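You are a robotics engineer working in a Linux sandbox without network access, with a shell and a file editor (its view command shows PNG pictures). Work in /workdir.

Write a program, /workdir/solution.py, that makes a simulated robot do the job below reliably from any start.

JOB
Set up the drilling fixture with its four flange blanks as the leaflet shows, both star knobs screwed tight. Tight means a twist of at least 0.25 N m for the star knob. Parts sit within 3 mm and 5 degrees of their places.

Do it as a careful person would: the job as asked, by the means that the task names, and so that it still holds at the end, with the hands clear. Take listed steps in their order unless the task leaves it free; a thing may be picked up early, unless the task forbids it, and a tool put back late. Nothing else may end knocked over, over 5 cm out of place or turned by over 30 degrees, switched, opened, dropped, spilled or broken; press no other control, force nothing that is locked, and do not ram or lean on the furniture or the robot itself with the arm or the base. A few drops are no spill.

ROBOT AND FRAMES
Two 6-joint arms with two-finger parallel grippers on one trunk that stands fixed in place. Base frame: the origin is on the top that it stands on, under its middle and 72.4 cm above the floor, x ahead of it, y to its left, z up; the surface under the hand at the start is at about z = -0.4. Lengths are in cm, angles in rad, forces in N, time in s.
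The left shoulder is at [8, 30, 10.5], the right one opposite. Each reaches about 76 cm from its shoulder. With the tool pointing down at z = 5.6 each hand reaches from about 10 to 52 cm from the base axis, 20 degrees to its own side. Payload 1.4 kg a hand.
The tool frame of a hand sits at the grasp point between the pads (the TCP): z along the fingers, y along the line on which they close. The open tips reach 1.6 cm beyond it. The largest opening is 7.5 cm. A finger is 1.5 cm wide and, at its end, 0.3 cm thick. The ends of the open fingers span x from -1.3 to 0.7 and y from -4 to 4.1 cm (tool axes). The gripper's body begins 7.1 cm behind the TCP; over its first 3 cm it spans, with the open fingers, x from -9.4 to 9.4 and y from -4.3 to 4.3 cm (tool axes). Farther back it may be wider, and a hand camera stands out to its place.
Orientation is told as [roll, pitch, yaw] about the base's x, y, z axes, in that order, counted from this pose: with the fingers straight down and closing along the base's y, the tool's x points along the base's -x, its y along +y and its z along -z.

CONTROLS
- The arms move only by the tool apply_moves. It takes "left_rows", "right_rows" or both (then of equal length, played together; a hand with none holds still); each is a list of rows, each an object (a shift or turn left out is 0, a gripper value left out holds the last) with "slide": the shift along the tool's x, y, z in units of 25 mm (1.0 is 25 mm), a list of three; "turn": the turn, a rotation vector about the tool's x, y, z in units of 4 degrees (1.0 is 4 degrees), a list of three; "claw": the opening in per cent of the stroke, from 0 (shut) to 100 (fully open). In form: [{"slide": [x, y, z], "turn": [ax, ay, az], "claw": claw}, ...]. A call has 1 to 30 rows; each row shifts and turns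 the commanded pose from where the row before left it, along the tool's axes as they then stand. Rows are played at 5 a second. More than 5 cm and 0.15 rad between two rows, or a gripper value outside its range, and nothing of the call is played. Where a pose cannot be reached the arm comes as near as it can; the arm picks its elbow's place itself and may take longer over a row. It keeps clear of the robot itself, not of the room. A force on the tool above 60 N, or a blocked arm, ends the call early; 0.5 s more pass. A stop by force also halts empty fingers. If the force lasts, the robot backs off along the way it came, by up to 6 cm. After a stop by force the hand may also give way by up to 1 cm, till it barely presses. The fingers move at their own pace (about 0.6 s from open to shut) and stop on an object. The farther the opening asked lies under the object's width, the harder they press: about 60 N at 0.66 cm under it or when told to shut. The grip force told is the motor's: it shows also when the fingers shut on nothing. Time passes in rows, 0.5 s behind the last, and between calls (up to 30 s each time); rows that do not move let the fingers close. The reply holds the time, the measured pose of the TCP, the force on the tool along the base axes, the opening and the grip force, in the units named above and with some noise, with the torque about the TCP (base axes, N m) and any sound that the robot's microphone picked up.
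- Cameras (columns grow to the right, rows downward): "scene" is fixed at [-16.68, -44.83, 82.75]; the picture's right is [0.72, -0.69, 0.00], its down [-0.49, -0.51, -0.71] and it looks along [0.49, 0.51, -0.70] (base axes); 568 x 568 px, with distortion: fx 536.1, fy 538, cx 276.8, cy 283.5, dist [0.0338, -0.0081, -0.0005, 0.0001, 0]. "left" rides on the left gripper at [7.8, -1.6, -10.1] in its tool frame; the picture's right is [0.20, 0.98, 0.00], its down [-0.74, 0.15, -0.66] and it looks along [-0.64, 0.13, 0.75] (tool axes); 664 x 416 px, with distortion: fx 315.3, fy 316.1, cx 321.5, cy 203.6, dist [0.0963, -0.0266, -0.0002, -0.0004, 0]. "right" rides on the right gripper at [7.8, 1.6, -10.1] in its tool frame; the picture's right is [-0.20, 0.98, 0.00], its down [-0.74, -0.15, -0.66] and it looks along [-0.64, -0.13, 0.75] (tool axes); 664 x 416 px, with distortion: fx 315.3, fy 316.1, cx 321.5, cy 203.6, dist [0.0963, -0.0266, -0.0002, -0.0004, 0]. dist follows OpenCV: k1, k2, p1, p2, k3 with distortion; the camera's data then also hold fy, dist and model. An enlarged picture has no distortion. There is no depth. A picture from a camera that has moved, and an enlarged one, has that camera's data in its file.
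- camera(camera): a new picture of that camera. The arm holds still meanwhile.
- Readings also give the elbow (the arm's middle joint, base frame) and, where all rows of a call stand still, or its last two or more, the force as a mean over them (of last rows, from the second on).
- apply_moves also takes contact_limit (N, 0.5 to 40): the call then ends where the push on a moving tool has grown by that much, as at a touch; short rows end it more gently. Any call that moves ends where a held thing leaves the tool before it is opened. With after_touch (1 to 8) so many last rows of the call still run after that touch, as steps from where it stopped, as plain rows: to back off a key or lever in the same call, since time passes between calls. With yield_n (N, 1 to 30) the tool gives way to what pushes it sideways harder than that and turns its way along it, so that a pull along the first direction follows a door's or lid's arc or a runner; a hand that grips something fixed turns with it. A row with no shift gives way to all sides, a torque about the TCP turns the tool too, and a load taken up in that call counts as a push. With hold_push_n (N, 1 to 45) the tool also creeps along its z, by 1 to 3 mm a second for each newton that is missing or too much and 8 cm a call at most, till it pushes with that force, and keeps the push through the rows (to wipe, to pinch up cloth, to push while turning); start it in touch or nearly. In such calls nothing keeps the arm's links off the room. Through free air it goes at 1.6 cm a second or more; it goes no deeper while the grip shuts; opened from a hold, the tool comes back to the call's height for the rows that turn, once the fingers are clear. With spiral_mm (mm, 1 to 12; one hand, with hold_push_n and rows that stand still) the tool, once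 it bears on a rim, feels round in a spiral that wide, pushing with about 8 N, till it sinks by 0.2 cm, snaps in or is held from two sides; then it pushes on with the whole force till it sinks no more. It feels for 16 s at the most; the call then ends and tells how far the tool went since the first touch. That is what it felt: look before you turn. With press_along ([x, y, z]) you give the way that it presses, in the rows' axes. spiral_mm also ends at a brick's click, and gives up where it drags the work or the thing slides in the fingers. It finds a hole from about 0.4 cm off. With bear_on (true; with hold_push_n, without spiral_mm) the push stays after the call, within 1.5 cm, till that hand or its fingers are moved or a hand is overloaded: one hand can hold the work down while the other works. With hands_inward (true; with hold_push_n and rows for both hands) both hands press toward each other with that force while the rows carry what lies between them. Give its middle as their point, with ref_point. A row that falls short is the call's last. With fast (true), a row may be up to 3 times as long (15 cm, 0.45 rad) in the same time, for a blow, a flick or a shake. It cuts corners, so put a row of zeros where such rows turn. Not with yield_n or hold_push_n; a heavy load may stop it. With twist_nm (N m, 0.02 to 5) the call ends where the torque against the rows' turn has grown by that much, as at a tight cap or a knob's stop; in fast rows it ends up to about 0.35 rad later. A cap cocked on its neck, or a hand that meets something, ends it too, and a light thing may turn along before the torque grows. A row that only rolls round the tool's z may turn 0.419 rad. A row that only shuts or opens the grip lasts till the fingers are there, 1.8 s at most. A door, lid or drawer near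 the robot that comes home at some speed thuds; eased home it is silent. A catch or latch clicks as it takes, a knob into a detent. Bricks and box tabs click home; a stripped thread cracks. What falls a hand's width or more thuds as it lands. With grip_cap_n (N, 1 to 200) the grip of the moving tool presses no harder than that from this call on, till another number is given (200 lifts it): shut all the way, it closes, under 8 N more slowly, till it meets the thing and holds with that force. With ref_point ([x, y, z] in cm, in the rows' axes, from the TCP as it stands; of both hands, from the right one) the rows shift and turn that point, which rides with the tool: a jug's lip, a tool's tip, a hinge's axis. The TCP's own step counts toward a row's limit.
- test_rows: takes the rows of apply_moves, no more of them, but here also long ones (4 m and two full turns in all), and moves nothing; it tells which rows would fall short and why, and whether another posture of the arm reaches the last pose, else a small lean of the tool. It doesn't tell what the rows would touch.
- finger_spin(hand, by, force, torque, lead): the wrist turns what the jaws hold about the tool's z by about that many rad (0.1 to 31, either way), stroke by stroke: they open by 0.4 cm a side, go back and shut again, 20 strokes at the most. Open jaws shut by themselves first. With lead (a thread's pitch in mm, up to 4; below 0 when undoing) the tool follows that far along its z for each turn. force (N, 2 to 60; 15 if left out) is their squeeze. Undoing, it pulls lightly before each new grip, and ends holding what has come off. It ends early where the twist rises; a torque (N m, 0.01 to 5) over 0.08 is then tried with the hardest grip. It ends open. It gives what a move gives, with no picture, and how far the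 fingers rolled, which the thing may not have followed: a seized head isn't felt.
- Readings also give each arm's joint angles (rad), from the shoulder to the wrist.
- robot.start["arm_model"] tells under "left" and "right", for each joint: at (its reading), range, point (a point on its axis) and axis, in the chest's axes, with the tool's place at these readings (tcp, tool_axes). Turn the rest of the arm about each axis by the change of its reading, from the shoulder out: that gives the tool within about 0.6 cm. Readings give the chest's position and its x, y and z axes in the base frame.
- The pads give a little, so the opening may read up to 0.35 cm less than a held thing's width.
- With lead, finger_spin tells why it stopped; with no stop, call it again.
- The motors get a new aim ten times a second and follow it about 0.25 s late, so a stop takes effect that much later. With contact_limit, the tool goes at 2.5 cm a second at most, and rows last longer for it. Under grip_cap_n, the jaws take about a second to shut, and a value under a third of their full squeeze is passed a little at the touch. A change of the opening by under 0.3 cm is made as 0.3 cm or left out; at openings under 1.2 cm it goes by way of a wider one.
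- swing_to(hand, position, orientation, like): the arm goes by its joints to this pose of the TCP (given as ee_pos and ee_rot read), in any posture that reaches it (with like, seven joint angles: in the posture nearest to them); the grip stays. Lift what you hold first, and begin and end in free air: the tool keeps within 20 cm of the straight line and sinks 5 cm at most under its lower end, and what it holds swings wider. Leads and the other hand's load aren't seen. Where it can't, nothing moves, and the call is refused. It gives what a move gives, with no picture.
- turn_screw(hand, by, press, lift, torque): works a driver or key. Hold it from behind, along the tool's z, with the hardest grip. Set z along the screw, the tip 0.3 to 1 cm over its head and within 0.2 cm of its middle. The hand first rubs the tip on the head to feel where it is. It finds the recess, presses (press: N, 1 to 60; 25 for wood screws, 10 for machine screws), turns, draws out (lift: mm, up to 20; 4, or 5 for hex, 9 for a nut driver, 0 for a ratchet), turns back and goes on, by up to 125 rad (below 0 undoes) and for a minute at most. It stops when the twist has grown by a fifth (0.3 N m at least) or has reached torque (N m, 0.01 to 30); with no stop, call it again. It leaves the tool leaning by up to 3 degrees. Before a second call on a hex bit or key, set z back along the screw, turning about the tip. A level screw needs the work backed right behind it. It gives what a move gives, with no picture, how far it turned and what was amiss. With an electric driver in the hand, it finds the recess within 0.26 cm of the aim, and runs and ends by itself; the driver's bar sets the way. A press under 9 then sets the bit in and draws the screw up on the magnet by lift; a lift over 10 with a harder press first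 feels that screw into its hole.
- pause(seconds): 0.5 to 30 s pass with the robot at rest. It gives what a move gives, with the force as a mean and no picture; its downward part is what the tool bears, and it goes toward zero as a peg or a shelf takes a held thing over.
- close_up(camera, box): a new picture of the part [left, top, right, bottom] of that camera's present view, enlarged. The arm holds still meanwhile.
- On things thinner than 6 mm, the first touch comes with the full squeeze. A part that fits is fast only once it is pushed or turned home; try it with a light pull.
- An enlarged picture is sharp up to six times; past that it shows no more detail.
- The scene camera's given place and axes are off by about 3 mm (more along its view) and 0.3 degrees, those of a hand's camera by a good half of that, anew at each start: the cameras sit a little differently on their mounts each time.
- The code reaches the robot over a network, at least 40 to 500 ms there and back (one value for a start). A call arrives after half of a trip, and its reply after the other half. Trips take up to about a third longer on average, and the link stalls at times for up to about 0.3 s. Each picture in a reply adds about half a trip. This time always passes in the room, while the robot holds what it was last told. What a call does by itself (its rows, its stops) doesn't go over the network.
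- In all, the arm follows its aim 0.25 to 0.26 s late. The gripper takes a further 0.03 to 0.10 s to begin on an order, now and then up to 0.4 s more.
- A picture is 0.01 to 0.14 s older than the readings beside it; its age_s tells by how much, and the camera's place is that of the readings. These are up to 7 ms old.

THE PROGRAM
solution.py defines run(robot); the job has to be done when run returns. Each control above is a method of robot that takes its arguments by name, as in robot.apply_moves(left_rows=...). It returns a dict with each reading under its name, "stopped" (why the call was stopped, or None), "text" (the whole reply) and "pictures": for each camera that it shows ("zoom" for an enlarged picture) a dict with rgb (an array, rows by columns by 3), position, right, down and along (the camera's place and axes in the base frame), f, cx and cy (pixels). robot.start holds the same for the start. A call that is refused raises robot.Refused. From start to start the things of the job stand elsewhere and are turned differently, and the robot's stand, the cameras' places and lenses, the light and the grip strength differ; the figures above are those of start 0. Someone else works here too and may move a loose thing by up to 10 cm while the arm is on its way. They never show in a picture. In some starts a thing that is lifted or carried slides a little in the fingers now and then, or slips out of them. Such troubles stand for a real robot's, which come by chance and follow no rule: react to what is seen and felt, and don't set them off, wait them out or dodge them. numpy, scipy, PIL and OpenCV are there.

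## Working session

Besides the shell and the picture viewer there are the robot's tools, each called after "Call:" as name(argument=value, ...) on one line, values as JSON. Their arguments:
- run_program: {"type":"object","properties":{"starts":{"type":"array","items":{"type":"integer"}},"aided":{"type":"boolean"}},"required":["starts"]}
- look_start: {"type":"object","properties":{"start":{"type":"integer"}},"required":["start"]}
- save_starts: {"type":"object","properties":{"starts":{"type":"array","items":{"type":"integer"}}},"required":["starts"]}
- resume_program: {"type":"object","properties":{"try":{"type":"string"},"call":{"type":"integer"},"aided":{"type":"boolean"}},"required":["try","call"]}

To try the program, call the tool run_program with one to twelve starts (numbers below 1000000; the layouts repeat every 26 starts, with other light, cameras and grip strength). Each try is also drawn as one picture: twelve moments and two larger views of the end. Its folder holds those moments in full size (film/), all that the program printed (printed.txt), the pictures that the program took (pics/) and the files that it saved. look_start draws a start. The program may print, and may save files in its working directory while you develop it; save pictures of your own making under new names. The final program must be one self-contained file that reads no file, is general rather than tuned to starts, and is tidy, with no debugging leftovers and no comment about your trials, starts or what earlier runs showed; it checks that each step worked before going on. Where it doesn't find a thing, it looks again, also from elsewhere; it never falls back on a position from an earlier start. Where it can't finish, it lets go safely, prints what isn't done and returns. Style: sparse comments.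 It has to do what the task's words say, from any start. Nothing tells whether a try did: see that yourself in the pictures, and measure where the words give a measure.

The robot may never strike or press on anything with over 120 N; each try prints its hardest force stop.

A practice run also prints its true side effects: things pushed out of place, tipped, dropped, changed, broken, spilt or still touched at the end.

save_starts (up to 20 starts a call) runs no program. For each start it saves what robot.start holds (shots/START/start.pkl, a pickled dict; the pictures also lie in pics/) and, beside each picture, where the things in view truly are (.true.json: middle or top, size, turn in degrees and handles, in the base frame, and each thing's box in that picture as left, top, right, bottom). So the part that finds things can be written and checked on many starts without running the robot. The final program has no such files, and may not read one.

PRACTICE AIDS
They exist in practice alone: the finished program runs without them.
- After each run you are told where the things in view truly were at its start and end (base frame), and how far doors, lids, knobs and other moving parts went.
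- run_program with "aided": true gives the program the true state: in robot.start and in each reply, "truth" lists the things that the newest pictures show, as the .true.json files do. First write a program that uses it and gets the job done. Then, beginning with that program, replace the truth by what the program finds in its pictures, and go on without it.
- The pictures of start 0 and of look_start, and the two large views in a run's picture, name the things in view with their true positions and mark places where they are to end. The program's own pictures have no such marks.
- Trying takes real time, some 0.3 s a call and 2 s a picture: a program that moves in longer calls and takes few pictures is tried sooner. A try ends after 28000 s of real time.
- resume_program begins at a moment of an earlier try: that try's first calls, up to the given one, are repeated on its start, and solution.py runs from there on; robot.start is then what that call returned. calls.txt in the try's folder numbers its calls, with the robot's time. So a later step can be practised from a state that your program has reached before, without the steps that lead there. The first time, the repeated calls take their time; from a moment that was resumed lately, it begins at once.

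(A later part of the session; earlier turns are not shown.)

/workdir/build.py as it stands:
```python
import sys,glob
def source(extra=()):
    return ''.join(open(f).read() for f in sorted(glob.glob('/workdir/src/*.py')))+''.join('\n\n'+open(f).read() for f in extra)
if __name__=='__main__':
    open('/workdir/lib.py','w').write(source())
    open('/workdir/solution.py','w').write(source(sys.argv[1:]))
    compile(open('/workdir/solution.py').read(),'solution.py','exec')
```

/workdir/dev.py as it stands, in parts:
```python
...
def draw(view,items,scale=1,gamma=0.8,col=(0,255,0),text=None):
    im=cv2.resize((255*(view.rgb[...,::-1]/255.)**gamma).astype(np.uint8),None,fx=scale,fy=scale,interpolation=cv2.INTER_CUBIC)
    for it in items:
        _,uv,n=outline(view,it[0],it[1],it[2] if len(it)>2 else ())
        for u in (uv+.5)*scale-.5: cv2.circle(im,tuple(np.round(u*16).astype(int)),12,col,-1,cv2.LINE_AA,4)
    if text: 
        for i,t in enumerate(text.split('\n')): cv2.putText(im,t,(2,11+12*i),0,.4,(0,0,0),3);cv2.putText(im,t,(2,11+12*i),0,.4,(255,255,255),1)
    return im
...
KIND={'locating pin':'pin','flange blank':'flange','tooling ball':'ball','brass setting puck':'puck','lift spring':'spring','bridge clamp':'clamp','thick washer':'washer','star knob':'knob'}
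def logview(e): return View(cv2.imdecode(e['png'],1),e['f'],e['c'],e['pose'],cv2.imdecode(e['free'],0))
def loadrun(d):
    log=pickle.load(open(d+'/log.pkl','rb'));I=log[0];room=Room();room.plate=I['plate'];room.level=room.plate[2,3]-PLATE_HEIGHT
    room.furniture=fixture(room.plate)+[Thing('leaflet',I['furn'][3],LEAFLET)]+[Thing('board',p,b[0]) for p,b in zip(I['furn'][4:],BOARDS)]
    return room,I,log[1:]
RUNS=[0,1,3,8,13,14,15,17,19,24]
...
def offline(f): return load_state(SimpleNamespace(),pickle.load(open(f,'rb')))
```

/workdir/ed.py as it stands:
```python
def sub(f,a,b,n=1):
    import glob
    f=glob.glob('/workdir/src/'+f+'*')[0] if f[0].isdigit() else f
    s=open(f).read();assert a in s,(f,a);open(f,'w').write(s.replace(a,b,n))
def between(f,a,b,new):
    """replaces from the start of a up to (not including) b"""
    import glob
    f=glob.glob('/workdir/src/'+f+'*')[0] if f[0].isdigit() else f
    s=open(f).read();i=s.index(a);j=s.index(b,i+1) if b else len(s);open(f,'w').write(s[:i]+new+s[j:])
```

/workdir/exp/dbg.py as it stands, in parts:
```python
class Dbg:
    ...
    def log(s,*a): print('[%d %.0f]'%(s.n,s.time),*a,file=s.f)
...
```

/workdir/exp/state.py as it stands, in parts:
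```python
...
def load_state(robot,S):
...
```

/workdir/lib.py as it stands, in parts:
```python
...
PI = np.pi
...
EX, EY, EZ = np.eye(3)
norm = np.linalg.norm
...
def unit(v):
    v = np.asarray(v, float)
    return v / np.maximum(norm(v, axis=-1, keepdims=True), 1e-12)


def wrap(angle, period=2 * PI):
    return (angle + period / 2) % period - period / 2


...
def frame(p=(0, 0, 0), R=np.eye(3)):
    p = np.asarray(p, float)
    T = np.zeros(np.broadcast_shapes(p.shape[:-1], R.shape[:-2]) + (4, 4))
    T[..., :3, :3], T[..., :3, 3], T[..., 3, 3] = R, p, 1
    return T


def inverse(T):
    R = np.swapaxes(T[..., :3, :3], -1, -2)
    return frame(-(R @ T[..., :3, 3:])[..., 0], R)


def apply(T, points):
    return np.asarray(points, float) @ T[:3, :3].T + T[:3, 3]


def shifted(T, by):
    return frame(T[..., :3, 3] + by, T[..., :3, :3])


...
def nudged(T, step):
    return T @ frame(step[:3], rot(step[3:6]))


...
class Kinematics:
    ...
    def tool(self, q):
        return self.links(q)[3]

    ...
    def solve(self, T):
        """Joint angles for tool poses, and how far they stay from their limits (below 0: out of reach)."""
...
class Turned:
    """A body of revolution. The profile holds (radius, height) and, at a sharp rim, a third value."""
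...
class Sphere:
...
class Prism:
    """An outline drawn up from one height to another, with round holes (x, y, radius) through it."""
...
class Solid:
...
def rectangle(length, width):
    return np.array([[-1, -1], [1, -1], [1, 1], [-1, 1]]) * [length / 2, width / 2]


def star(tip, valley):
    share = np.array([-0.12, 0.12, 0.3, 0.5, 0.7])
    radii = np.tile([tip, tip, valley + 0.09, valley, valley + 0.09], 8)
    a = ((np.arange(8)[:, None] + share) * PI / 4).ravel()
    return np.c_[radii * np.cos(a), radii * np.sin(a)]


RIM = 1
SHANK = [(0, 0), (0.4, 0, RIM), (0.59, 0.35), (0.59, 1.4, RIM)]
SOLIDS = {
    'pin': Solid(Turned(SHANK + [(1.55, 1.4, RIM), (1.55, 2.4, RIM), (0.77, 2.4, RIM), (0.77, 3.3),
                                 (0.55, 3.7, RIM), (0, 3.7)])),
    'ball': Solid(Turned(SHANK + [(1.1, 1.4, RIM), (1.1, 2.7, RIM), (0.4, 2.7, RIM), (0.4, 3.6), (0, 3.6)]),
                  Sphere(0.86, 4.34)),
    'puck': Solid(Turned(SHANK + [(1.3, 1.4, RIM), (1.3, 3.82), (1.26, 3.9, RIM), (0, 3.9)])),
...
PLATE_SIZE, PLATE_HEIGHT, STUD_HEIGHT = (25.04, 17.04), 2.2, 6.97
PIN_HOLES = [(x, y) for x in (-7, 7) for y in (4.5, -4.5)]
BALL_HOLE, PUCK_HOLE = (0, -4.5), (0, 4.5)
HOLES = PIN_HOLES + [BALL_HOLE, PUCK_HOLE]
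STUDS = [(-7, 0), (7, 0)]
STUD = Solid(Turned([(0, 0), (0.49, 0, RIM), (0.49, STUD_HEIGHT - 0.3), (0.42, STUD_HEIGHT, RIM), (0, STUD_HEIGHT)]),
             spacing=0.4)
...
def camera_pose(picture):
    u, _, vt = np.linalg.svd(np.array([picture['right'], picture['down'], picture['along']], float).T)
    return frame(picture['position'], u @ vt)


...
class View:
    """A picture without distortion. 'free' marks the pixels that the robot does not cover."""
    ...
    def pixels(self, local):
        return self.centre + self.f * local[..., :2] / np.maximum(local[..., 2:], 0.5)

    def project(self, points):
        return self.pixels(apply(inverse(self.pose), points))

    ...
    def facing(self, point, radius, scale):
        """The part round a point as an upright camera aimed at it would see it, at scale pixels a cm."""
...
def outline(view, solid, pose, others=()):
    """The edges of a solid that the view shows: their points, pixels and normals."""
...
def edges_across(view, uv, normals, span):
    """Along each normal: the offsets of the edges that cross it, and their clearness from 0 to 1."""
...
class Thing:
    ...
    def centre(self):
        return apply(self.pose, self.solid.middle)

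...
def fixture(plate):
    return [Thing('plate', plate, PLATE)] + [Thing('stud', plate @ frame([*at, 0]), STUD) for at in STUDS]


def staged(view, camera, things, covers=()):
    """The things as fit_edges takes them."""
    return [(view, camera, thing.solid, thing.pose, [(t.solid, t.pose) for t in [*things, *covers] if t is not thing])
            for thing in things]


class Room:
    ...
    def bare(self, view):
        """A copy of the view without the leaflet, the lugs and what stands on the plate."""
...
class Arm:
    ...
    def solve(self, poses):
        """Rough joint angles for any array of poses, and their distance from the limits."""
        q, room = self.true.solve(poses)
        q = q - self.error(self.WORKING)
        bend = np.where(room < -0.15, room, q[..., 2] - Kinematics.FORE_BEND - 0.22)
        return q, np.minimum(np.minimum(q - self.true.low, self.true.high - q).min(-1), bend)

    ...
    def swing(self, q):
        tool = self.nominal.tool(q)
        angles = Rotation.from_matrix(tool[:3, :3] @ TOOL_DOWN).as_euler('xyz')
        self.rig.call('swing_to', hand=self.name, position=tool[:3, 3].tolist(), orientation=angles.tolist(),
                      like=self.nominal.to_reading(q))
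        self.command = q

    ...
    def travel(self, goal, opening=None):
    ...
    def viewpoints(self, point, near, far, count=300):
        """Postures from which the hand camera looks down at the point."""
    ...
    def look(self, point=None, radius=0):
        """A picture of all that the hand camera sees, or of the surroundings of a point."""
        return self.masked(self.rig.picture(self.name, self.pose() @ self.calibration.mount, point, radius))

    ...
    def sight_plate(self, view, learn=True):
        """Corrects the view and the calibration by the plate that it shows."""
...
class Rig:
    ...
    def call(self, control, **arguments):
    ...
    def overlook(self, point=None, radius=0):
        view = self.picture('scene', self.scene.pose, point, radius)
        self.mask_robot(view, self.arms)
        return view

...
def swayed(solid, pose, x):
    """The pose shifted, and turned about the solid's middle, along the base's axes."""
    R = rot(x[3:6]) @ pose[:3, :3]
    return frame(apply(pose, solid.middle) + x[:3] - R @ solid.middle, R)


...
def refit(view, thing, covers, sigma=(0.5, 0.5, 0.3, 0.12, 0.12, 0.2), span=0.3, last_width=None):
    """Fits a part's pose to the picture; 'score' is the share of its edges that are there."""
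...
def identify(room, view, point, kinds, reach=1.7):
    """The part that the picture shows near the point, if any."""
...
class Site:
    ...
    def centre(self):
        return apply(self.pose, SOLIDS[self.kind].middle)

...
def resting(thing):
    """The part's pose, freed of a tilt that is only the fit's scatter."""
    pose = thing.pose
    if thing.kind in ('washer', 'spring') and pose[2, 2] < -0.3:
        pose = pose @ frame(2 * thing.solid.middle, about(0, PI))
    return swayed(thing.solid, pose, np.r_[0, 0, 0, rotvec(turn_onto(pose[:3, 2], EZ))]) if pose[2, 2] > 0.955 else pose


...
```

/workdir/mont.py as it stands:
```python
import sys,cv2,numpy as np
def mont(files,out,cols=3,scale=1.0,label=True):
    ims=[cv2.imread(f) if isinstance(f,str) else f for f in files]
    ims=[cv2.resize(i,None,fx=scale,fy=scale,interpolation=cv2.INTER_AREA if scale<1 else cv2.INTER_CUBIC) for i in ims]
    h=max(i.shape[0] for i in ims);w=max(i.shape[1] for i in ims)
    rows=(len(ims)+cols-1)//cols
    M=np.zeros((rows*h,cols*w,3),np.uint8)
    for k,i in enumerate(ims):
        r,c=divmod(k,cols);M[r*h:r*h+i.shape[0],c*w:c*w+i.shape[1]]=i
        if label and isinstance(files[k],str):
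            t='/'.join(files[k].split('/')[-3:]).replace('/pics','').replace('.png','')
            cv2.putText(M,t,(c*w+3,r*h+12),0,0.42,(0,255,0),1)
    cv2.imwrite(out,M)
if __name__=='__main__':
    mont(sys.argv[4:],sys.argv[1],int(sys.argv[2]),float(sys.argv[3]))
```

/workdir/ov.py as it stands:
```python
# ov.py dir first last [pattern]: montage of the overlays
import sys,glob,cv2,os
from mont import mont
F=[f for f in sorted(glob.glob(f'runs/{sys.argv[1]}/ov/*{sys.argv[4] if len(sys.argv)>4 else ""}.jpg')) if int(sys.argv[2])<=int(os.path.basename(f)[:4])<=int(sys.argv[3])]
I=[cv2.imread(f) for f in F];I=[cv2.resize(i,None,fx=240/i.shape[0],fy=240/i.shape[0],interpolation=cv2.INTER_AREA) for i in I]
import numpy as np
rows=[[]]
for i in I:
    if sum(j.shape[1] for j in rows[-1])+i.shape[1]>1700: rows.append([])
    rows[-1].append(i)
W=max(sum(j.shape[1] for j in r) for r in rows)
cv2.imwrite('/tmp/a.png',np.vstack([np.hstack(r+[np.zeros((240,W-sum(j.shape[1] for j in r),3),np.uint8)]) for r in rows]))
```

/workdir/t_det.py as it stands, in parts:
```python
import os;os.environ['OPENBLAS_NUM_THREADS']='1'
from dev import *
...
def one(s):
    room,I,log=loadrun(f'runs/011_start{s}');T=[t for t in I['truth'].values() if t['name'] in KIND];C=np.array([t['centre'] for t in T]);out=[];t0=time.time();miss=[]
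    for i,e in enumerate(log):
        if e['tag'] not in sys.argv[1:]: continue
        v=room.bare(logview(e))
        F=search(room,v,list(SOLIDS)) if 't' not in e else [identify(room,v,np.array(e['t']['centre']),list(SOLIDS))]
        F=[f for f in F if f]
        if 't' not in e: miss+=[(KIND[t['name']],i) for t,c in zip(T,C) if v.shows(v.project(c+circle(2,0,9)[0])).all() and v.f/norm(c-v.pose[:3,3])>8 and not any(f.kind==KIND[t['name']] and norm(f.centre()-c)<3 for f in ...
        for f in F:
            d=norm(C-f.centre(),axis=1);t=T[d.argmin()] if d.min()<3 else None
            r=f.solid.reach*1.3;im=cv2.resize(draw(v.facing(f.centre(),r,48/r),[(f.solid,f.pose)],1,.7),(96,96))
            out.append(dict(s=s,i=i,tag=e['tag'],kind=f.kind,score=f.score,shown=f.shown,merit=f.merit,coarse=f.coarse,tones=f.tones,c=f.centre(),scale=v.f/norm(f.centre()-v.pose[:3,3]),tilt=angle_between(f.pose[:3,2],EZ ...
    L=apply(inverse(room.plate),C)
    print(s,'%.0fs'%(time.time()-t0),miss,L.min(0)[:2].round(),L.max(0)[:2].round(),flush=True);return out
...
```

```bash
cd /workdir && cat runs/014_start0/log.txt | head -36; python ov.py 014_start0 8 60
```

```text
[0 0] PICK pin left [29.6 31.2  1.3] lean 7 w 3.1 price 1.9 -> [7.  4.5 0.5]
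[2 100]   spot pin 0.83 1.00 moved [-0.35  0.14  0.14] tilt 0 low 0.33
[4 102]   spot pin 0.81 1.00 moved [ 0.    0.09 -0.11] tilt 0 low 0.21
[5 104]   settle [ 0.7  0.7  0.1  0.1  0.3 -0.2]
[8 107]   held 0.61 0.75 change [-1.5 -0.   0.1 -0.  -0.3  0. ] vs plan [-1.4 -0.   0.2] open 3.1
[10 110]     plate 0.82 140 corr [ 0.3 -2.4 -0.7  0.  -0.3  0.6] off [  4.1   3.3 -16.2   0.2   0.1   0. ]
[11 110]   held 0.52 0.76 change [ 0.2 -0.  -0.2 -0.  -0.1  0. ] vs plan [-1.2 -0.  -0. ] open 3.1
[13 111]     plate 0.85 133 corr [-0.9 -0.5  0.8 -0.1 -0.3 -0.1] off [-0.8 -0.2 -6.3  0.2  0.4  0. ]
[15 112]     plate 0.84 129 corr [ 1.   0.4  0.1 -0.  -0.   0.1] off [-1.5  1.  -6.3  0.5  0.7 -0. ]
[17 114]     plate 0.86 127 corr [ 0.4  0.2 -0.   0.   0.2  0. ] off [-0.7  0.6 -6.3  0.4  0.5 -0. ]
[18 115]   lowered 1.13 [ 1.8 -0.9  1.5 -0.5 -0.5  0. ] F [-1.1, 1.5, -0.7]
[19 117]   lowered 0.75 [ 2.4 -1.   6.6 -0.8 -1.   0. ] F [0.6, 0.6, -0.7]
[22 119]     plate 0.86 111 corr [-0.4  0.3 -0.   0.2 -0.1 -0.1] off [ 1.7 -1.1 11.9 -0.2 -0.4  0. ]
[23 119]   held 0.37 0.77 change [-0.5 -0.1 -0.2  0.  -1.5 -0. ] vs plan [-1.7 -0.1 -0.2] open 3.1
[23 119]   SEATED pin [ 1.3 -0.8 -2.4  0.6  0.9 -0. ] tool [-1.3  0.   2.5]
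[26 122]     plate 0.80 149 corr [ 0.6  0.4  0.7 -0.2  0.5 -0.1]
[27 122]   DONE 0.73 0.69 [-0.4  0.3  2.3  0.1 -0.9  0. ]
[27 122] PICK pin left [49.7 10.7  1.2] lean 15 w 3.1 price 2.0 -> [-7.   4.5  0.5]
[29 126]   spot pin 0.81 1.00 moved [-0.09  0.24  0.14] tilt 1 low 0.21
[31 128]   spot pin 0.72 1.00 moved [-0.25 -0.03 -0.  ] tilt 0 low 0.21
[35 132]   settle [2.9 0.3 2.3 0.1 0.6 0.1]
[38 135]   held 0.73 0.77 change [-2.3 -0.1  0.8  0.1 -0.3 -0. ] vs plan [-5.8 -0.1 -1.9] open 3.1
[40 137]     plate 0.86 121 corr [-1.4 -1.8  1.   0.1 -0.1 -0. ] off [  1.7   1.1 -16.5  -0.2  -0.1  -0. ]
[41 137]   held 0.56 0.78 change [-0.1 -0.1  0.   0.2 -0.2 -0.1] vs plan [-5.9 -0.2 -1.9] open 3.1
[43 138]     plate 0.88 113 corr [ 1.1 -0.1 -0.8 -0.1 -0.4  0. ] off [ 2.5 -0.4 -3.8 -0.2  0.1  0. ]
[45 140]     plate 0.86 118 corr [ 0.2  0.5  0.1  0.   0.1 -0. ] off [-1.   0.  -4.2 -0.1  0.9  0. ]
[46 141]   lowered 0.92 [-1.6  0.2 -1.6 -0.2  0.7  0. ] F [-2.7, 2.1, 2.8]
[47 143]   lowered 1.06 [-1.6  0.4 -1.5 -0.2  0.7  0. ] F [-4.6, 2.3, 5.2]
[49 144]   held 0.52 0.78 change [ 0.   0.  -0.1 -0.1 -0.1  0. ] vs plan [-5.9 -0.2 -2. ] open 3.1
[51 144]     plate 0.88 115 corr [ 1.2 -0.8  0.9  0.   0.3  0.1] off [ 1.1  0.9 -5.6 -0.1 -0.   0. ]
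[53 146]     plate 0.86 120 corr [-1.   0.7 -0.8  0.1 -0.1  0. ] off [-1.   0.8 -5.3 -0.1  0.3  0. ]
[54 147]   lowered 1.03 [ 0.1  1.  -1.1 -0.3 -0.3  0. ] F [-3.2, 1.6, 3.1]
[55 149]   lowered 1.01 [-0.1  0.7 -0.9 -0.4 -0.5 -0. ] F [-4.0, 2.0, 5.7]
[57 150]   held 0.54 0.78 change [-0.   0.1 -0.2 -0.1 -0.4  0. ] vs plan [-5.9 -0.2 -2.1] open 3.1
[59 151]     plate 0.84 123 corr [-0.4 -0.2  0.3 -0.1 -0.1 -0. ] off [ 0.1 -0.  -7.3 -0.2  0.3 -0. ]
[61 152]     plate 0.85 124 corr [ 0.5  0.4 -0.3 -0.1  0.  -0.1] off [-2.7  1.  -7.5  0.1  0.9 -0. ]
```

View /tmp/a.png

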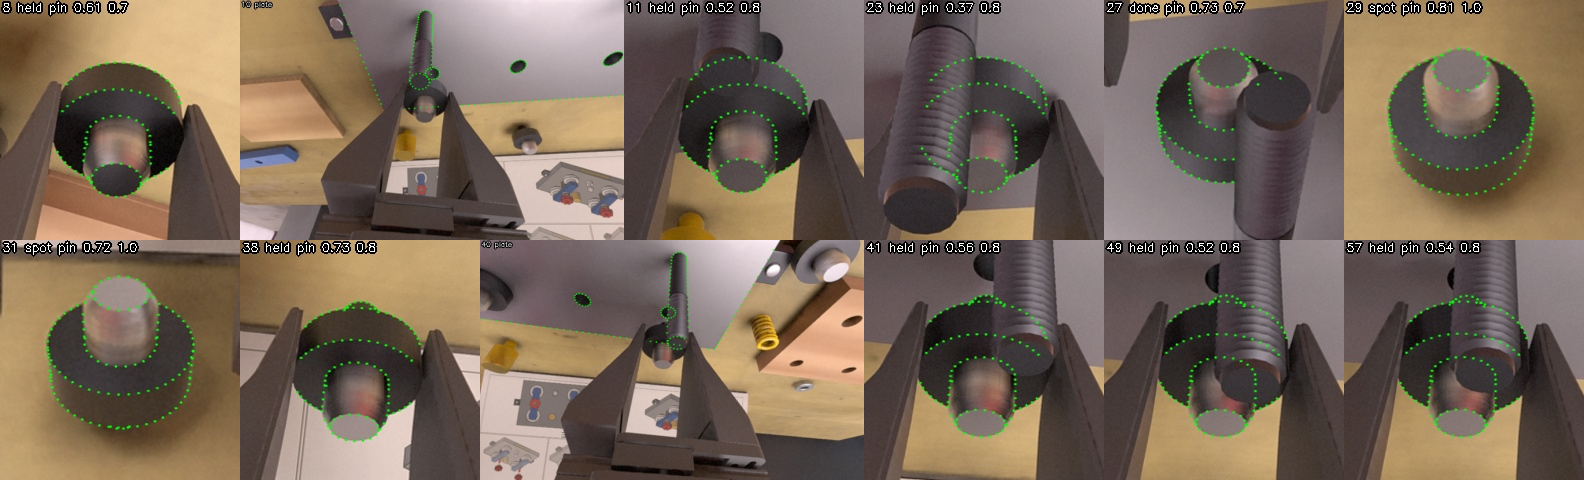

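```bash
cd /workdir && cat > exp/e8.py <<'E'
def run(robot):
    cv2.setNumThreads(1);now=robot.start
    rig,survey=load_state(robot,pickle.load(open('/workdir/runs/012_start0/state.pkl','rb')));room=rig.room;log=[]
    r=rig.call('pause',seconds=.5);a=rig.arms[0];a.swing(a.q)
    room.loose=[t for t in room.loose if norm(t.centre()-[29.6,31.2,1.3])>2]
    pin=Thing('pin',room.plate@frame([7,4.5,-1.4]));room.fitted.append(pin)
    def rec(tag,v,**k): log.append(dict(tag=tag,png=cv2.imencode('.png',v.rgb)[1],free=cv2.imencode('.png',v.free)[1],f=v.f,c=v.centre,pose=v.pose,**k));return v
    rec('scene',rig.overlook(pin.centre(),5))
    Q=a.viewpoints(pin.centre(),15,22,3000);C=a.true.tool(Q)@a.calibration.mount;S=unit(C[:,:3,3]-pin.centre());chosen=[S[:,2].argmin()]
    for _ in range(5): chosen.append(cdist(S,S[chosen]).min(1).argmax())
    for k in chosen:
        try: a.travel(Q[k],7.5)
        except Trouble as e: continue
        v=a.look();f=a.sight_plate(v);rec('wide',v,score=f and f.score);z=a.look(pin.centre(),3);z.pose=v.pose;rec('zoom',z)
    pickle.dump(log,open('log.pkl','wb'))
    print([t for t in now['truth'] if 'pin' in t['name']][:1])
E
python build.py exp/state.py exp/e8.py
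```

```text
(no output)
```

Call:
resume_program(try="014_start0", call=68, aided=true)

```text
start 0: the program ran to its end; ended at 155 s after 21 calls; force stops 0; side effects: none; picture: runs/015_start0/film.png
truly, at the start (base frame, cm): locating pin middle [50.4, 10.5, 1.4], turned 160.0 degrees; flange blank middle [11.5, -0.6, 0.7], turned 161.0 degrees; locating pin middle [30.3, 31.0, 1.4], turned -128.0 degrees; flange blank middle [28.1, -28.5, 0.7], turned 54.0 degrees; locating pin middle [36.5, 26.2, 1.4], turned -31.0 degrees; flange blank middle [14.0, 18.2, 0.7], turned 75.0 degrees; locating pin middle [14.1, 35.1, 1.4], turned 143.0 degrees; flange blank middle [25.5, -12.8, 0.7], turned -48.0 degrees; tooling ball middle [44.4, 55.7, 2.2], turned 151.0 degrees; brass setting puck middle [46.8, -4.1, 1.5], turned -139.0 degrees; lift spring middle [43.8, 25.1, 1.1], turned -43.0 degrees; bridge clamp middle [45.1, -29.0, 0.5], turned 86.0 degrees; thick washer middle [57.3, 35.8, 0.0], turned -159.0 degrees; lift spring middle [27.1, 38.0, 1.1], turned 179.0 degrees; bridge clamp middle [7.8, -10.9, 0.5], turned 112.0 degrees; thick washer middle [19.0, 24.2, 0.0], turned 125.0 degrees
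truly, at the end (base frame, cm): locating pin middle [50.4, 10.5, 1.4], turned 160.0 degrees; flange blank middle [11.5, -0.6, 0.7], turned 161.0 degrees; locating pin middle [37.6, 2.6, 2.2], turned -158.0 degrees; flange blank middle [28.1, -28.5, 0.7], turned 54.0 degrees; locating pin middle [36.5, 26.2, 1.4], turned -31.0 degrees; flange blank middle [14.0, 18.2, 0.7], turned 75.0 degrees; locating pin middle [14.1, 35.1, 1.4], turned 143.0 degrees; flange blank middle [25.5, -12.8, 0.7], turned -48.0 degrees; tooling ball middle [44.4, 55.7, 2.2], turned 151.0 degrees; brass setting puck middle [46.8, -4.1, 1.5], turned -139.0 degrees; lift spring middle [43.8, 25.1, 1.1], turned -43.0 degrees; bridge clamp middle [45.1, -29.0, 0.5], turned 86.0 degrees; thick washer middle [57.3, 35.8, 0.0], turned -159.0 degrees; lift spring middle [27.1, 38.0, 1.1], turned 179.0 degrees; bridge clamp middle [7.8, -10.9, 0.5], turned 112.0 degrees; thick washer middle [19.0, 24.2, 0.0], turned 125.0 degrees
[{'name': 'locating pin', 'centre': [50.4, 10.5, 1.4], 'size': [3.1, 3.1, 3.7], 'yaw': 160.0, 'tilt': 0, 'foot_top_z': [-0.4, 3.3]}]
```

```bash
cd /workdir && cat > t_a.py <<'E'
from dev import *
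rig,s=offline('runs/012_start0/state.pkl');room=rig.room;print(room.plate,room.origin)
log=pickle.load(open('runs/015_start0/log.pkl','rb'));P=room.plate@frame([7,4.5,-1.4]);ims=[]
for e in log:
    if e['tag']=='wide': print(e['score']);continue
    v=logview(e).facing(apply(P,[0,0,2.2]),2.2,95);ims.append(draw(v,[(SOLIDS['pin'],P)],1,.6))
mont(ims,'/tmp/a.png',4,1)
E
python t_a.py
```

```text
[[-0.215  0.977  0.    34.071]
 [-0.977 -0.215  0.    10.578]
 [ 0.     0.     1.     1.49 ]
 [ 0.     0.     0.     1.   ]] [-0.752  0.147 -0.302]
0.9135893674813338
0.8966826493826336
0.8501261319324235
0.9082839991822088
0.9388237729828405
0.8704236547124145
```

View /tmp/a.png

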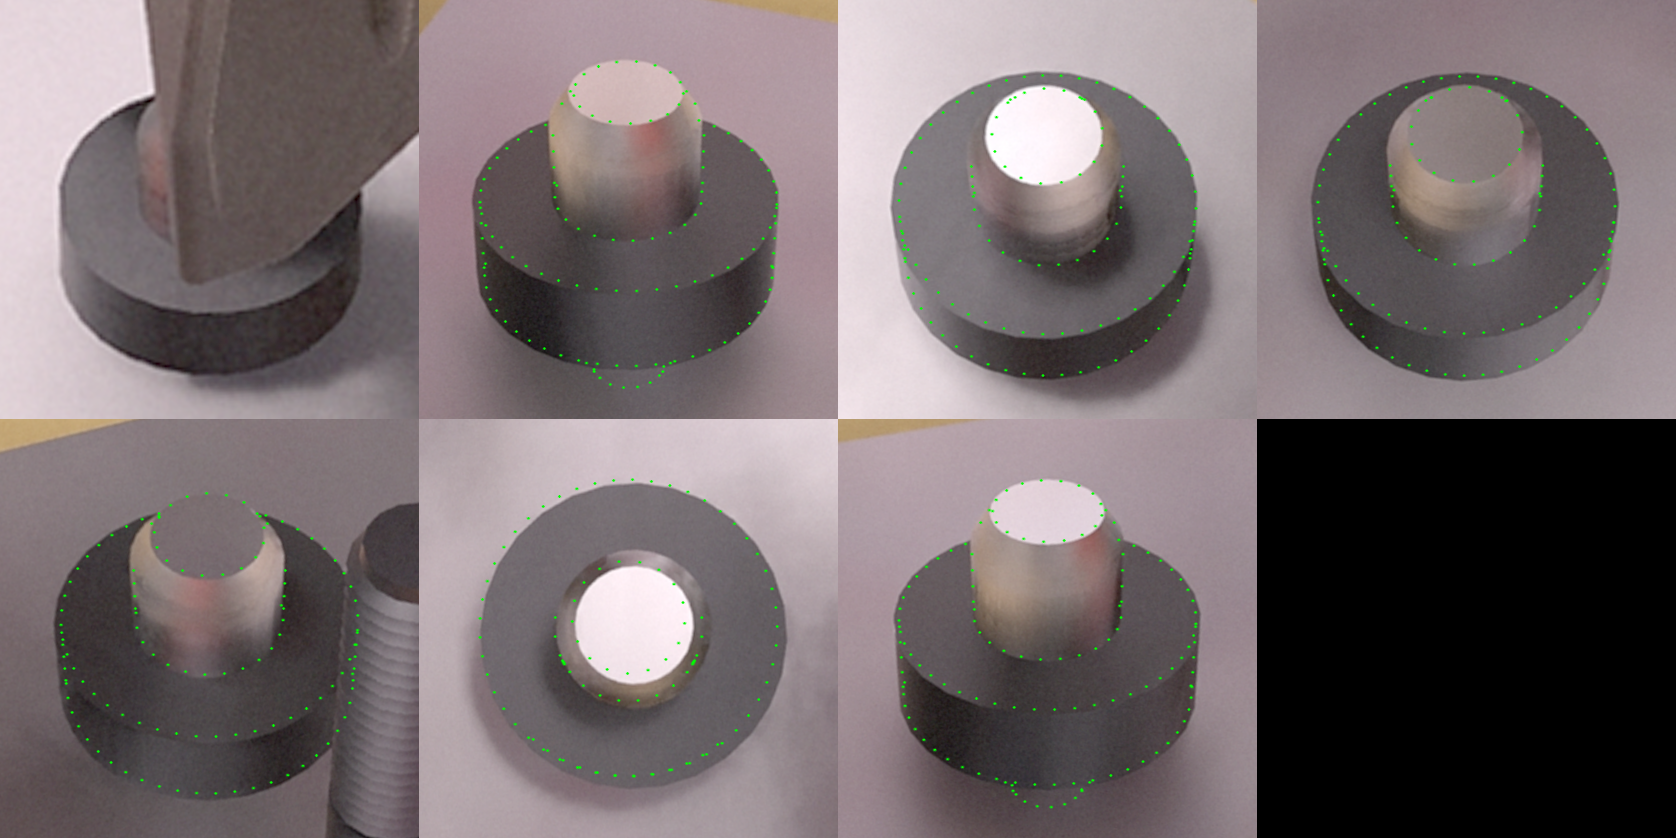

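```bash
cd /workdir && cat > t_dim2.py <<'E'
import os;os.environ['OPENBLAS_NUM_THREADS']='1'
from dev import *
if not os.path.exists('/tmp/dimdata.pkl'):
    D=[]
    for s in RUNS:
        room,I,log=loadrun(f'runs/011_start{s}')
        for e in log:
            if 't' not in e: continue
            v=room.bare(logview(e));k=KIND[e['t']['name']];f=identify(room,v,np.array(e['t']['centre']),[k])
            if f and f.score>.45 and f.shown>.9 and abs(apply(f.pose,f.solid.hull)[:,2].min()-room.level-(.6 if k=='clamp' else 0))<.7:
                n=v.facing(f.centre(),1.2*f.solid.reach,32 if e['tag']=='zoom' else 45);D.append((k,e['tag'],e['t']['tilt'],room.level,f.pose,(n.rgb,n.f,n.centre,n.pose,n.free)))
    pickle.dump(D,open('/tmp/dimdata.pkl','wb'))
D=pickle.load(open('/tmp/dimdata.pkl','rb'))
def basis(kind,P):
    """displacement of each point per shape parameter"""
    r=np.hypot(P[:,0],P[:,1]);z=P[:,2];out=np.c_[P[:,:2]/r[:,None],0*r];up=np.tile(EZ,(len(P),1));B={}
    for pc in SOLIDS[kind].pieces:
        if isinstance(pc,Turned):
            onrim=np.zeros(len(P),bool)
            for a,b in pc.rims:
                m=(abs(r-a)<1e-4)&(abs(z-b)<1e-4);onrim|=m;B[f'r({a},{b})']=(a,out*m[:,None]);B[f'z({a},{b})']=(b,up*m[:,None])
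            for a,b in zip(pc.profile,pc.profile[1:]):
                if a[0]==b[0]: m=(abs(r-a[0])<1e-4)&(z>a[1])&(z<b[1])&~onrim;B[f'wall({a[0]})']=(a[0],out*m[:,None])
        elif isinstance(pc,Sphere):
            m=abs(norm(P-pc.centre,axis=1)-pc.radius)<1e-4;B['sr']=(pc.radius,unit(P-pc.centre)*m[:,None]);B['sz']=(pc.centre[2],up*m[:,None])
        else:
            for h in(pc.low,pc.high):
                m=(abs(z-h)<1e-6)&(r>1.2);B[f'z{h}']=(h,up*m[:,None])
                if kind=='clamp':
                    for i in(0,1): B[f'{"xy"[i]}{h}']=(pc.outline[2,i],np.eye(3)[i]*(np.sign(P[:,i])*m*(abs(abs(P[:,i])-pc.outline[2,i])<1e-6))[:,None])
                else:
                    ph=abs(wrap(np.arctan2(P[:,1],P[:,0]),PI/4))/(PI/4);K=np.array([0,.125,.25,.375,.5])
                    pr=np.hypot(*pc.outline.T);pp=abs(wrap(np.arctan2(pc.outline[:,1],pc.outline[:,0]),PI/4))/(PI/4);o=np.argsort(pp)
                    for j,k in enumerate(K): B[f'star{h}/{k}']=(np.interp(k,pp[o],pr[o]),out*(m*np.interp(ph,K,np.eye(5)[j]))[:,None])
            m=(abs(r-pc.holes[0][2])<1e-4)&(abs(z-pc.high)<1e-6);B['hole']=(pc.holes[0][2],out*m[:,None]);B['holez']=(pc.high,up*m[:,None])
    return B
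for kind in sys.argv[1:] or SOLIDS:
    S=SOLIDS[kind];rows=[]
    for k,tag,tilt,level,pose,v in D:
        if k!=kind or (k=='clamp' and tilt): continue
        v=View(*v);t=Thing(k,pose)
        if tilt==0: t.pose=resting(t)
        ray=t.centre()-v.pose[:3,3];t.pose=shifted(t.pose,ray/ray[2]*(level+.6*(k=='clamp')-apply(t.pose,S.hull)[:,2].min()))
        sg=np.array([1,1,.25]+[.004 if tilt==0 else .05]*2+[.1]);pose=refit(v,t,(),sg*[1,1,.01,.1,.1,1],.12,1.5).pose
        P,uv,N=outline(v,S,pose);B=basis(k,P);off,cl=edges_across(v,uv,N,7)
        Jp=np.array([((v.project(apply(swayed(S,pose,1e-4*e),P))-uv)*N).sum(1)/1e-4 for e in np.eye(6)]).T
        Js=np.array([((v.project(apply(pose,P+1e-4*b))-uv)*N).sum(1)/1e-4 for _,b in B.values()]).T
        rows.append([Jp,Js,off,cl,sg,np.zeros(6)])
    x=np.zeros(len(B))
    for w in(2.5,2.5,2,1.5,1.5,1,1,1,.8,.8):
        H=np.eye(len(x))/.06**2;g=np.zeros(len(x));keep=[];sc=[]
        for r in rows:
            Jp,Js,off,cl,sg,p=r;W=cl*np.exp(-.5*((off-(Jp@p+Js@x)[:,None])/w)**2);b=W.argmax(1);i=np.arange(len(b));W=W[i,b];sc.append(W.mean());e=off[i,b]
            A=np.linalg.inv(Jp.T*W@Jp+np.diag(sg**-2.));C=Jp.T*W@Js;u=Jp.T*W@e;H+=Js.T*W@Js-C.T@A@C;g+=Js.T*W@e-C.T@A@u;keep.append((A,C,u))
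        x=np.linalg.solve(H,g)
        for r,(A,C,u) in zip(rows,keep): r[5]=A@(u-C@x)
    print(kind,len(rows),'%.2f'%np.mean(sc),', '.join('%s %.3f'%(n,v[0]+d) for (n,v),d,h in zip(B.items(),x,np.diag(H)) if h>3000))
E
python t_dim2.py
```

```text
pin 71 0.81 r(0.4,0) 0.437, z(0.4,0) -0.063, r(0.59,1.4) 0.589, z(0.59,1.4) 1.359, r(1.55,1.4) 1.591, z(1.55,1.4) 1.329, r(1.55,2.4) 1.595, z(1.55,2.4) 2.333, r(0.77,2.4) 0.768, z(0.77,2.4) 2.342, r(0.55,3.7) 0.572, z(0.55,3.7) 3.645, wall(0.59) 0.606, wall(1.55) 1.586, wall(0.77) 0.772
ball 18 0.77 r(0.4,0) 0.451, z(0.4,0) 0.103, r(0.59,1.4) 0.605, z(0.59,1.4) 1.498, r(1.1,1.4) 1.092, z(1.1,1.4) 1.499, r(1.1,2.7) 1.092, z(1.1,2.7) 2.707, r(0.4,2.7) 0.402, z(0.4,2.7) 2.705, wall(0.59) 0.596, wall(1.1) 1.094, wall(0.4) 0.398, sr 0.882, sz 4.401
puck 18 0.84 r(0.4,0) 0.451, z(0.4,0) 0.074, r(1.3,1.4) 1.292, z(1.3,1.4) 1.465, r(1.26,3.9) 1.234, z(1.26,3.9) 3.971, wall(0.59) 0.588, wall(1.3) 1.290
spring 37 0.70 r(0.87,0.05) 0.915, z(0.87,0.05) 0.088, r(0.87,3.05) 0.864, z(0.87,3.05) 3.053, r(0.58,3.05) 0.588, z(0.58,3.05) 3.015, wall(0.87) 0.909
flange 74 0.77 r(2.6,0.05) 2.604, z(2.6,0.05) 0.060, r(2.55,0.96) 2.529, z(2.55,0.96) 0.991, r(1.6,1.0) 1.604, z(1.6,1.0) 1.065, r(1.55,2.16) 1.521, z(1.55,2.16) 2.183, r(0.8,2.2) 0.872, z(0.8,2.2) 2.195, wall(2.6) 2.519, wall(1.6) 1.601
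washer 33 0.62 r(1.25,0.04) 1.228, z(1.25,0.04) 0.047, r(1.2,0.76) 1.181, z(1.2,0.76) 0.790, r(0.58,0.77) 0.630, z(0.58,0.77) 0.811, wall(1.25) 1.192
knob 12 0.79 z1.05 1.062, star1.05/0.0 2.044, star1.05/0.125 2.037, star1.05/0.25 1.869, star1.05/0.375 1.730, star1.05/0.5 1.711, z2.37 2.336, star2.37/0.0 2.056, star2.37/0.125 2.052, star2.37/0.25 1.883, star2.37/0.375 1.742, star2.37/0.5 1.716, hole 0.543, holez 2.329, r(1.1,0) 1.092, z(1.1,0) 0.064, wall(1.1) 1.086
clamp 25 0.92 z0.6 0.610, x0.6 6.013, y0.6 1.304, z1.9 1.920, x1.9 6.023, y1.9 1.310, hole 0.556, holez 1.925
```

```bash
cd /workdir && cat > t_dim3.py <<'E'
import os;os.environ['OPENBLAS_NUM_THREADS']='1'
from dev import *
rows=[];names='L_top W_top z_top L_bot W_bot z_bot hole stud_foot stud_low stud_high top_r top_z stud_x'.split();x0=[12.52,8.52,0,12.52,8.52,-2.2,.605,.49,.49,.49,.42,STUD_HEIGHT,7]
for s in RUNS:
    room,I,log=loadrun(f'runs/011_start{s}')
    for e in log:
        if e['tag']!='cal': continue
        v=logview(e);Ps=[];U=[];N=[]
        for _,_,S,pose,oth in staged(v,v.pose,fixture(room.plate)):
            P,uv,n=outline(v,S,pose,oth);Ps.append(apply(inverse(room.plate)@pose,P));U.append(uv);N.append(n)
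        P,uv,N=map(np.vstack,(Ps,U,N));x,y,z=P.T;eq=lambda a,b:abs(a-b)<1e-4
        L,W=eq(abs(x),12.52),eq(abs(y),8.52);top=eq(z,0);H=np.array(HOLES+STUDS);c=H[cdist(P[:,:2],H).argmin(1)];r=norm(P[:,:2]-c,axis=1);out=np.c_[unit(P[:,:2]-c),0*r]
        X,Y=np.outer(np.sign(x),EX),np.outer(np.sign(y),EY);m=lambda a:a[:,None]
        B=[X*m(L&top),Y*m(W&top),EZ*m((L|W)&top),X*m(L&~top),Y*m(W&~top),EZ*m((L|W)&~top),out*m(eq(r,.605)),out*m(eq(r,.49)&top),out*m(eq(r,.49)&~top&(z<3.4)),out*m(eq(r,.49)&(z>3.4)),out*m(eq(r,.42)),EZ*m(eq(r,.42)),X*m(r<.5)]
        off,cl=edges_across(v,uv,N,7);Wd=apply(room.plate,P)
        Jp=np.array([((v.pixels(apply(inverse(nudged(v.pose,1e-4*e)),Wd))-uv)*N).sum(1)/1e-4 for e in np.eye(6)]).T
        Js=np.array([((v.project(apply(room.plate,P+1e-4*b))-uv)*N).sum(1)/1e-4 for b in B]).T
        rows.append([Jp,Js,off,cl,np.array([1,1,1,.05,.05,.05]),np.zeros(6)])
x=np.zeros(len(B))
for w in(1.5,1.5,1,1,1,.8,.8):
    H=np.eye(len(x))/.06**2;g=np.zeros(len(x));keep=[];sc=[]
    for r in rows:
        Jp,Js,off,cl,sg,p=r;W=cl*np.exp(-.5*((off-(Jp@p+Js@x)[:,None])/w)**2);b=W.argmax(1);i=np.arange(len(b));W=W[i,b];sc.append(W.mean());e=off[i,b]
        A=np.linalg.inv(Jp.T*W@Jp+np.diag(sg**-2.));C=Jp.T*W@Js;u=Jp.T*W@e;H+=Js.T*W@Js-C.T@A@C;g+=Js.T*W@e-C.T@A@u;keep.append((A,C,u))
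    x=np.linalg.solve(H,g)
    for r,(A,C,u) in zip(rows,keep): r[5]=A@(u-C@x)
print(len(rows),np.mean(sc),dict(zip(names,(x0+x).round(3).tolist())))
E
python t_dim3.py
```

```text
120 0.8798601455849291 {'L_top': 12.516, 'W_top': 8.514, 'z_top': -0.018, 'L_bot': 12.473, 'W_bot': 8.466, 'z_bot': -2.237, 'hole': 0.59, 'stud_foot': 0.473, 'stud_low': 0.473, 'stud_high': 0.479, 'top_r': 0.416, 'top_z': 6.945, 'stud_x': 7.0}
```

```bash
cd /workdir && cat > /tmp/p.py <<'E'
import sys;sys.path.insert(0,'/workdir')
from ed import *
between('35',"SHANK = [","PIN_HOLES =",'''SHANK = [(0, 0), (0.45, 0, RIM), (0.595, 0.28), (0.595, 1.4, RIM)]
SOLIDS = {
    'pin': Solid(Turned(SHANK + [(1.595, 1.4, RIM), (1.595, 2.4, RIM), (0.775, 2.4, RIM), (0.775, 3.35),
                                 (0.575, 3.7, RIM), (0, 3.7)])),
    'ball': Solid(Turned(SHANK + [(1.095, 1.4, RIM), (1.095, 2.6, RIM), (0.4, 2.6, RIM), (0.4, 3.6), (0, 3.6)]),
                  Sphere(0.885, 4.3)),
    'puck': Solid(Turned(SHANK + [(1.295, 1.4, RIM), (1.295, 3.82), (1.235, 3.9, RIM), (0, 3.9)])),
    'spring': Solid(Turned([(0.59, 0), (0.91, 0.08, RIM), (0.91, 2.9), (0.865, 3.04, RIM), (0.59, 3.01, RIM)]),
                    spacing=0.15),
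    'flange': Solid(Turned([(0.8, 0), (2.6, 0.06, RIM), (2.6, 0.9), (2.53, 0.99, RIM), (1.6, 1.06, RIM), (1.6, 2.1),
                            (1.52, 2.19, RIM), (0.87, 2.2, RIM)]), spacing=0.25),
    'washer': Solid(Turned([(0.53, 0), (1.24, 0.05, RIM), (1.24, 0.7), (1.18, 0.79, RIM), (0.63, 0.8, RIM)]),
                    spacing=0.15),
    'knob': Solid(Prism(star(2.05, 1.7), 1.0, 2.28, [(0, 0, 0.545)]),
                  Turned([(0.5, 0), (1.095, 0, RIM), (1.095, 1.0), (0.5, 1.0)]), spacing=0.15),
    'clamp': Solid(Prism(rectangle(12, 2.6), 0.6, 1.9, [(0, 0, 0.555)]), spacing=0.3),
}

PLATE_SIZE, PLATE_HEIGHT, STUD_HEIGHT = (25.02, 17.02), 2.2, 6.97
''')
sub('35',"0.605","0.595")
sub('35',"(0.49, 0, RIM), (0.49, STUD_HEIGHT - 0.3)","(0.485, 0, RIM), (0.485, STUD_HEIGHT - 0.15)")
E
python /tmp/p.py; cat > t_mv.py <<'E'
from dev import *
M=sum([pickle.load(open(f'runs/{d}/moves.pkl','rb')) for d in sys.argv[1:]],[])
for j in range(6):
    print('joint',j,'want,cmd-q0,moved,lag')
    out=[]
    for m in M:
        if m['want'] is None or len(m['want'])>1: continue
        w=m['want'][-1][j]-m['q0'][j]
        if .0008<abs(w): out.append((w*1e3,(m['cmd'][-1][j]-m['q0'][j])*1e3,(m['q1'][j]-m['q0'][j])*1e3,(m['cmd'][-1][j]-m['q1'][j])*1e3))
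    print('  '.join('%.0f/%.0f/%.1f/%.0f'%o for o in sorted(out,key=lambda o:o[1])))
E
python t_mv.py 014_start0
```

```text
joint 0 want,cmd-q0,moved,lag
-7/-16/-7.8/-8  -7/-14/-4.9/-10  -3/-11/-4.2/-7  3/8/1.2/7  4/9/2.1/6  3/10/6.2/4
joint 1 want,cmd-q0,moved,lag
-14/-48/-14.6/-34  -14/-48/-16.0/-32  -11/-45/-9.4/-35  -7/-41/-5.2/-36  -7/-40/-5.0/-35  -7/-40/-3.0/-37  -11/-40/-0.4/-39  -7/-40/-3.7/-36  -7/-39/-2.7/-36  -4/-38/-8.6/-29  -12/-35/-0.6/-34  4/21/1.3/20
joint 2 want,cmd-q0,moved,lag
-27/-51/-26.1/-25  -28/-51/-26.6/-24  -27/-51/-28.5/-22  -27/-51/-26.0/-25  -27/-51/-26.2/-24  4/20/5.3/15  6/28/14.5/14  10/30/4.2/26  15/32/4.5/27  20/36/20.7/15  31/48/28.9/19  34/50/31.3/19
joint 3 want,cmd-q0,moved,lag
-28/-54/-22.7/-31  -29/-53/-20.5/-32  -22/-46/-19.0/-27  -13/-38/-13.7/-24  -10/-38/-14.2/-23  -9/-35/-11.1/-24  -10/-32/-5.6/-27  -8/-32/-9.8/-22  -8/-32/-3.3/-29  -6/-31/-12.6/-18  -7/-31/-7.8/-23  -5/-29/-4.0/-25  -2/-28/-7.4/-21  -5/-28/-2.7/-25  -4/-27/-0.5/-27  -2/-27/-3.6/-24  -1/-27/-7.2/-20  -2/-21/-6.5/-14  2/18/1.7/17  3/23/4.3/18  6/25/9.7/15  5/25/7.9/17  5/26/8.5/17  9/28/9.9/18  34/51/28.9/23  34/53/31.0/22  34/54/33.5/20  35/55/33.4/22  36/56/34.7/21
joint 4 want,cmd-q0,moved,lag
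-8/-24/-8.3/-16  -10/-24/-7.8/-16  -6/-21/-2.4/-18  9/24/7.6/17  15/28/9.4/19
joint 5 want,cmd-q0,moved,lag
-29/-40/-23.7/-16  -13/-24/-13.8/-10  -12/-23/-12.8/-10  -4/-15/-4.1/-11  -4/-15/-4.4/-11  -2/-14/-3.2/-11  -1/-13/-3.6/-9  -2/-12/-1.5/-11  2/15/4.8/10  3/15/1.5/14  2/16/2.3/14  3/17/-1.1/18  3/17/2.4/15  3/18/5.1/12  3/18/2.6/15  5/19/7.2/11  2/19/7.9/11  15/26/9.7/17  32/44/26.7/17
```

```bash
cd /workdir && ls runs/014_start0/pics | head -8; cat runs/014_start0/pics/$(ls runs/014_start0/pics | grep json | sed -n 9p); echo; sed -n '41,60p' runs/014_start0/calls.txt | tr '\n' ';'; cat > t_a.py <<'E'
from dev import *
rig,s=offline('runs/012_start0/state.pkl');a=rig.arms[0]
M={m['n']:m for m in pickle.load(open('runs/014_start0/moves.pkl','rb'))}
calls=[l.split() for l in open('runs/014_start0/calls.txt')][41:];F=sorted(glob.glob('runs/014_start0/pics/*zoom*.json'));P=[i for i,c in enumerate(calls) if c[3]=='close_up'];print(len(F),len(P))
for i,f in list(zip(P,F[-len(P):]))[:30]:
    if i-1 in M:
        m=M[i-1];q=a.nominal.solve(camera_pose(json.load(open(f)))@inverse(a.calibration.given_mount))[0]
        print(i,len(m['cmd']),((m['q1']-m['q0'])*1e3).round(),((q-m['q1'])*1e3).round(1))
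E
python t_a.py
```

```text
054_zoom.json
054_zoom.png
057_zoom.json
057_zoom.png
059_zoom.json
059_zoom.png
064_zoom.json
064_zoom.png
{"position": [29.29, 6.2, 14.82], "right": [0.3351, 0.9421, -0.0135], "down": [0.648, -0.2201, 0.7292], "along": [0.684, -0.2531, -0.6842], "f": 326.3, "cx": 323.2, "cy": 203.2, "age_s": 0.018}
41 95.4 s close_up;42 100.2 s apply_moves;43 100.3 s close_up;44 102.0 s apply_moves;45 102.1 s close_up;46 103.7 s apply_moves;47 104.9 s apply_moves;48 106.6 s apply_moves;49 106.7 s close_up;50 109.9 s apply_moves;51 110.1 s close_up;52 110.3 s close_up;53 111.4 s apply_moves;54 111.5 s close_up;55 112.5 s apply_moves;56 112.6 s close_up;57 113.7 s apply_moves;58 113.8 s close_up;59 115.4 s apply_moves;60 116.8 s apply_moves;43 42
1 2 [-875.  291.  191. -281.   -0.  -48.] [ 0.8  0.3 -0.4 -1.7 -0.6 -1.9]
3 4 [   5.   21.  120. -139.    0.   -0.] [ 1.   1.3 -1.1 -5.3 -0.6 -1.1]
7 5 [  -4.  -51. -125.  176.    2.    0.] [ 0.7  2.7 -2.3  6.8 -0.1 -0.3]
9 3 [-741.  686. -885.  200.   21.  203.] [ 0.5  0.7 -3.4  4.3 -0.3  0.7]
12 2 [ 14.   7.  28. -33.  -2.  -5.] [ 0.8  1.3 -1.6 -0.9 -1.2 -1. ]
14 1 [-1.  0. -2. -7.  1. 10.] [ 0.5  1.3 -2.6  2.5 -1.3  1.6]
16 1 [-0. -0.  0.  2.  1.  7.] [-0.2  1.7 -2.6  5.3 -1.4  0.3]
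21 2 [-2. -3.  7. -7.  4.  0.] [ 0.8  1.  -1.8  2.  -1.  -0.1]
25 4 [  0.   1. -98. 108.   0.  -0.] [ 1.   1.9 -1.7  4.4 -1.9 -0.5]
28 3 [ 286.  170. -372.   34.   25.  -24.] [ 0.9  2.1 -4.8  3.2 -1.  -2.3]
30 5 [  -2.  -16.  201. -163.   -2.   -9.] [ 0.8  1.5 -3.2 -6.3 -1.1  0.1]
37 5 [   0.   14. -212.  186.    1.   -0.] [ 0.2  2.4 -5.3  9.7 -0.1 -0.5]
39 2 [  33. -501.  832. -309.   -5.  -33.] [ 1.   0.9  0.4 -8.1 -1.  -1.1]
42 2 [  2.  16.  32. -40.   1.  -7.] [ 0.8  1.  -1.5 -1.8 -0.2 -0.5]
44 1 [ -0.  -1.  -0. -14.  -0. -14.] [ 0.4  0.8 -1.6 -1.8 -0.3 -1.5]
48 1 [  0.  -3. -27.  35.   0.   0.] [ 0.3 -3.1 -4.   6.6 -0.9 -0.5]
50 1 [ 2.  1.  5. -4. -8. -2.] [ 0.1  4.5  1.  -0.7 -3.4 -0.5]
52 1 [ -1.   2.   3. -10.  -2. -24.] [ 0.9  1.3 -1.7 -0.1 -0.9 -3. ]
56 1 [  2.  -5. -26.  33.  -0.  -0.] [ 0.  -1.9 -5.8  6.5 -1.1  0.3]
58 1 [  1.  -9.  21. -19.  -2.  -3.] [ 2.2  2.  -1.7 -3.2 -3.2 -1.7]
60 1 [  0.   1.  -1. -13.  -2.  -1.] [ 0.1  0.8 -0.8 -0.4 -0.2 -0.2]
62 1 [ 1. -0. -0.  8. -0.  2.] [-0.1  2.2 -1.9  3.  -0.7  2.1]
64 1 [ 0.  0. -1. -3. -0.  5.] [ 1.4  0.4 -0.3 -1.5 -1.2 -0.8]
68 1 [  1.  -4. -28.  33.  -1.  -2.] [ 1.  -1.2 -5.5  7.2 -0.7 -0. ]
70 1 [  6. -16.  31. -21.  -8.  -4.] [ 2.4  1.   2.2 -5.2 -2.8 -2.1]
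72 1 [ -2.   0.   2. -11.   0.  27.] [ 0.9  2.2 -2.9  1.9 -1.3  3.4]
```

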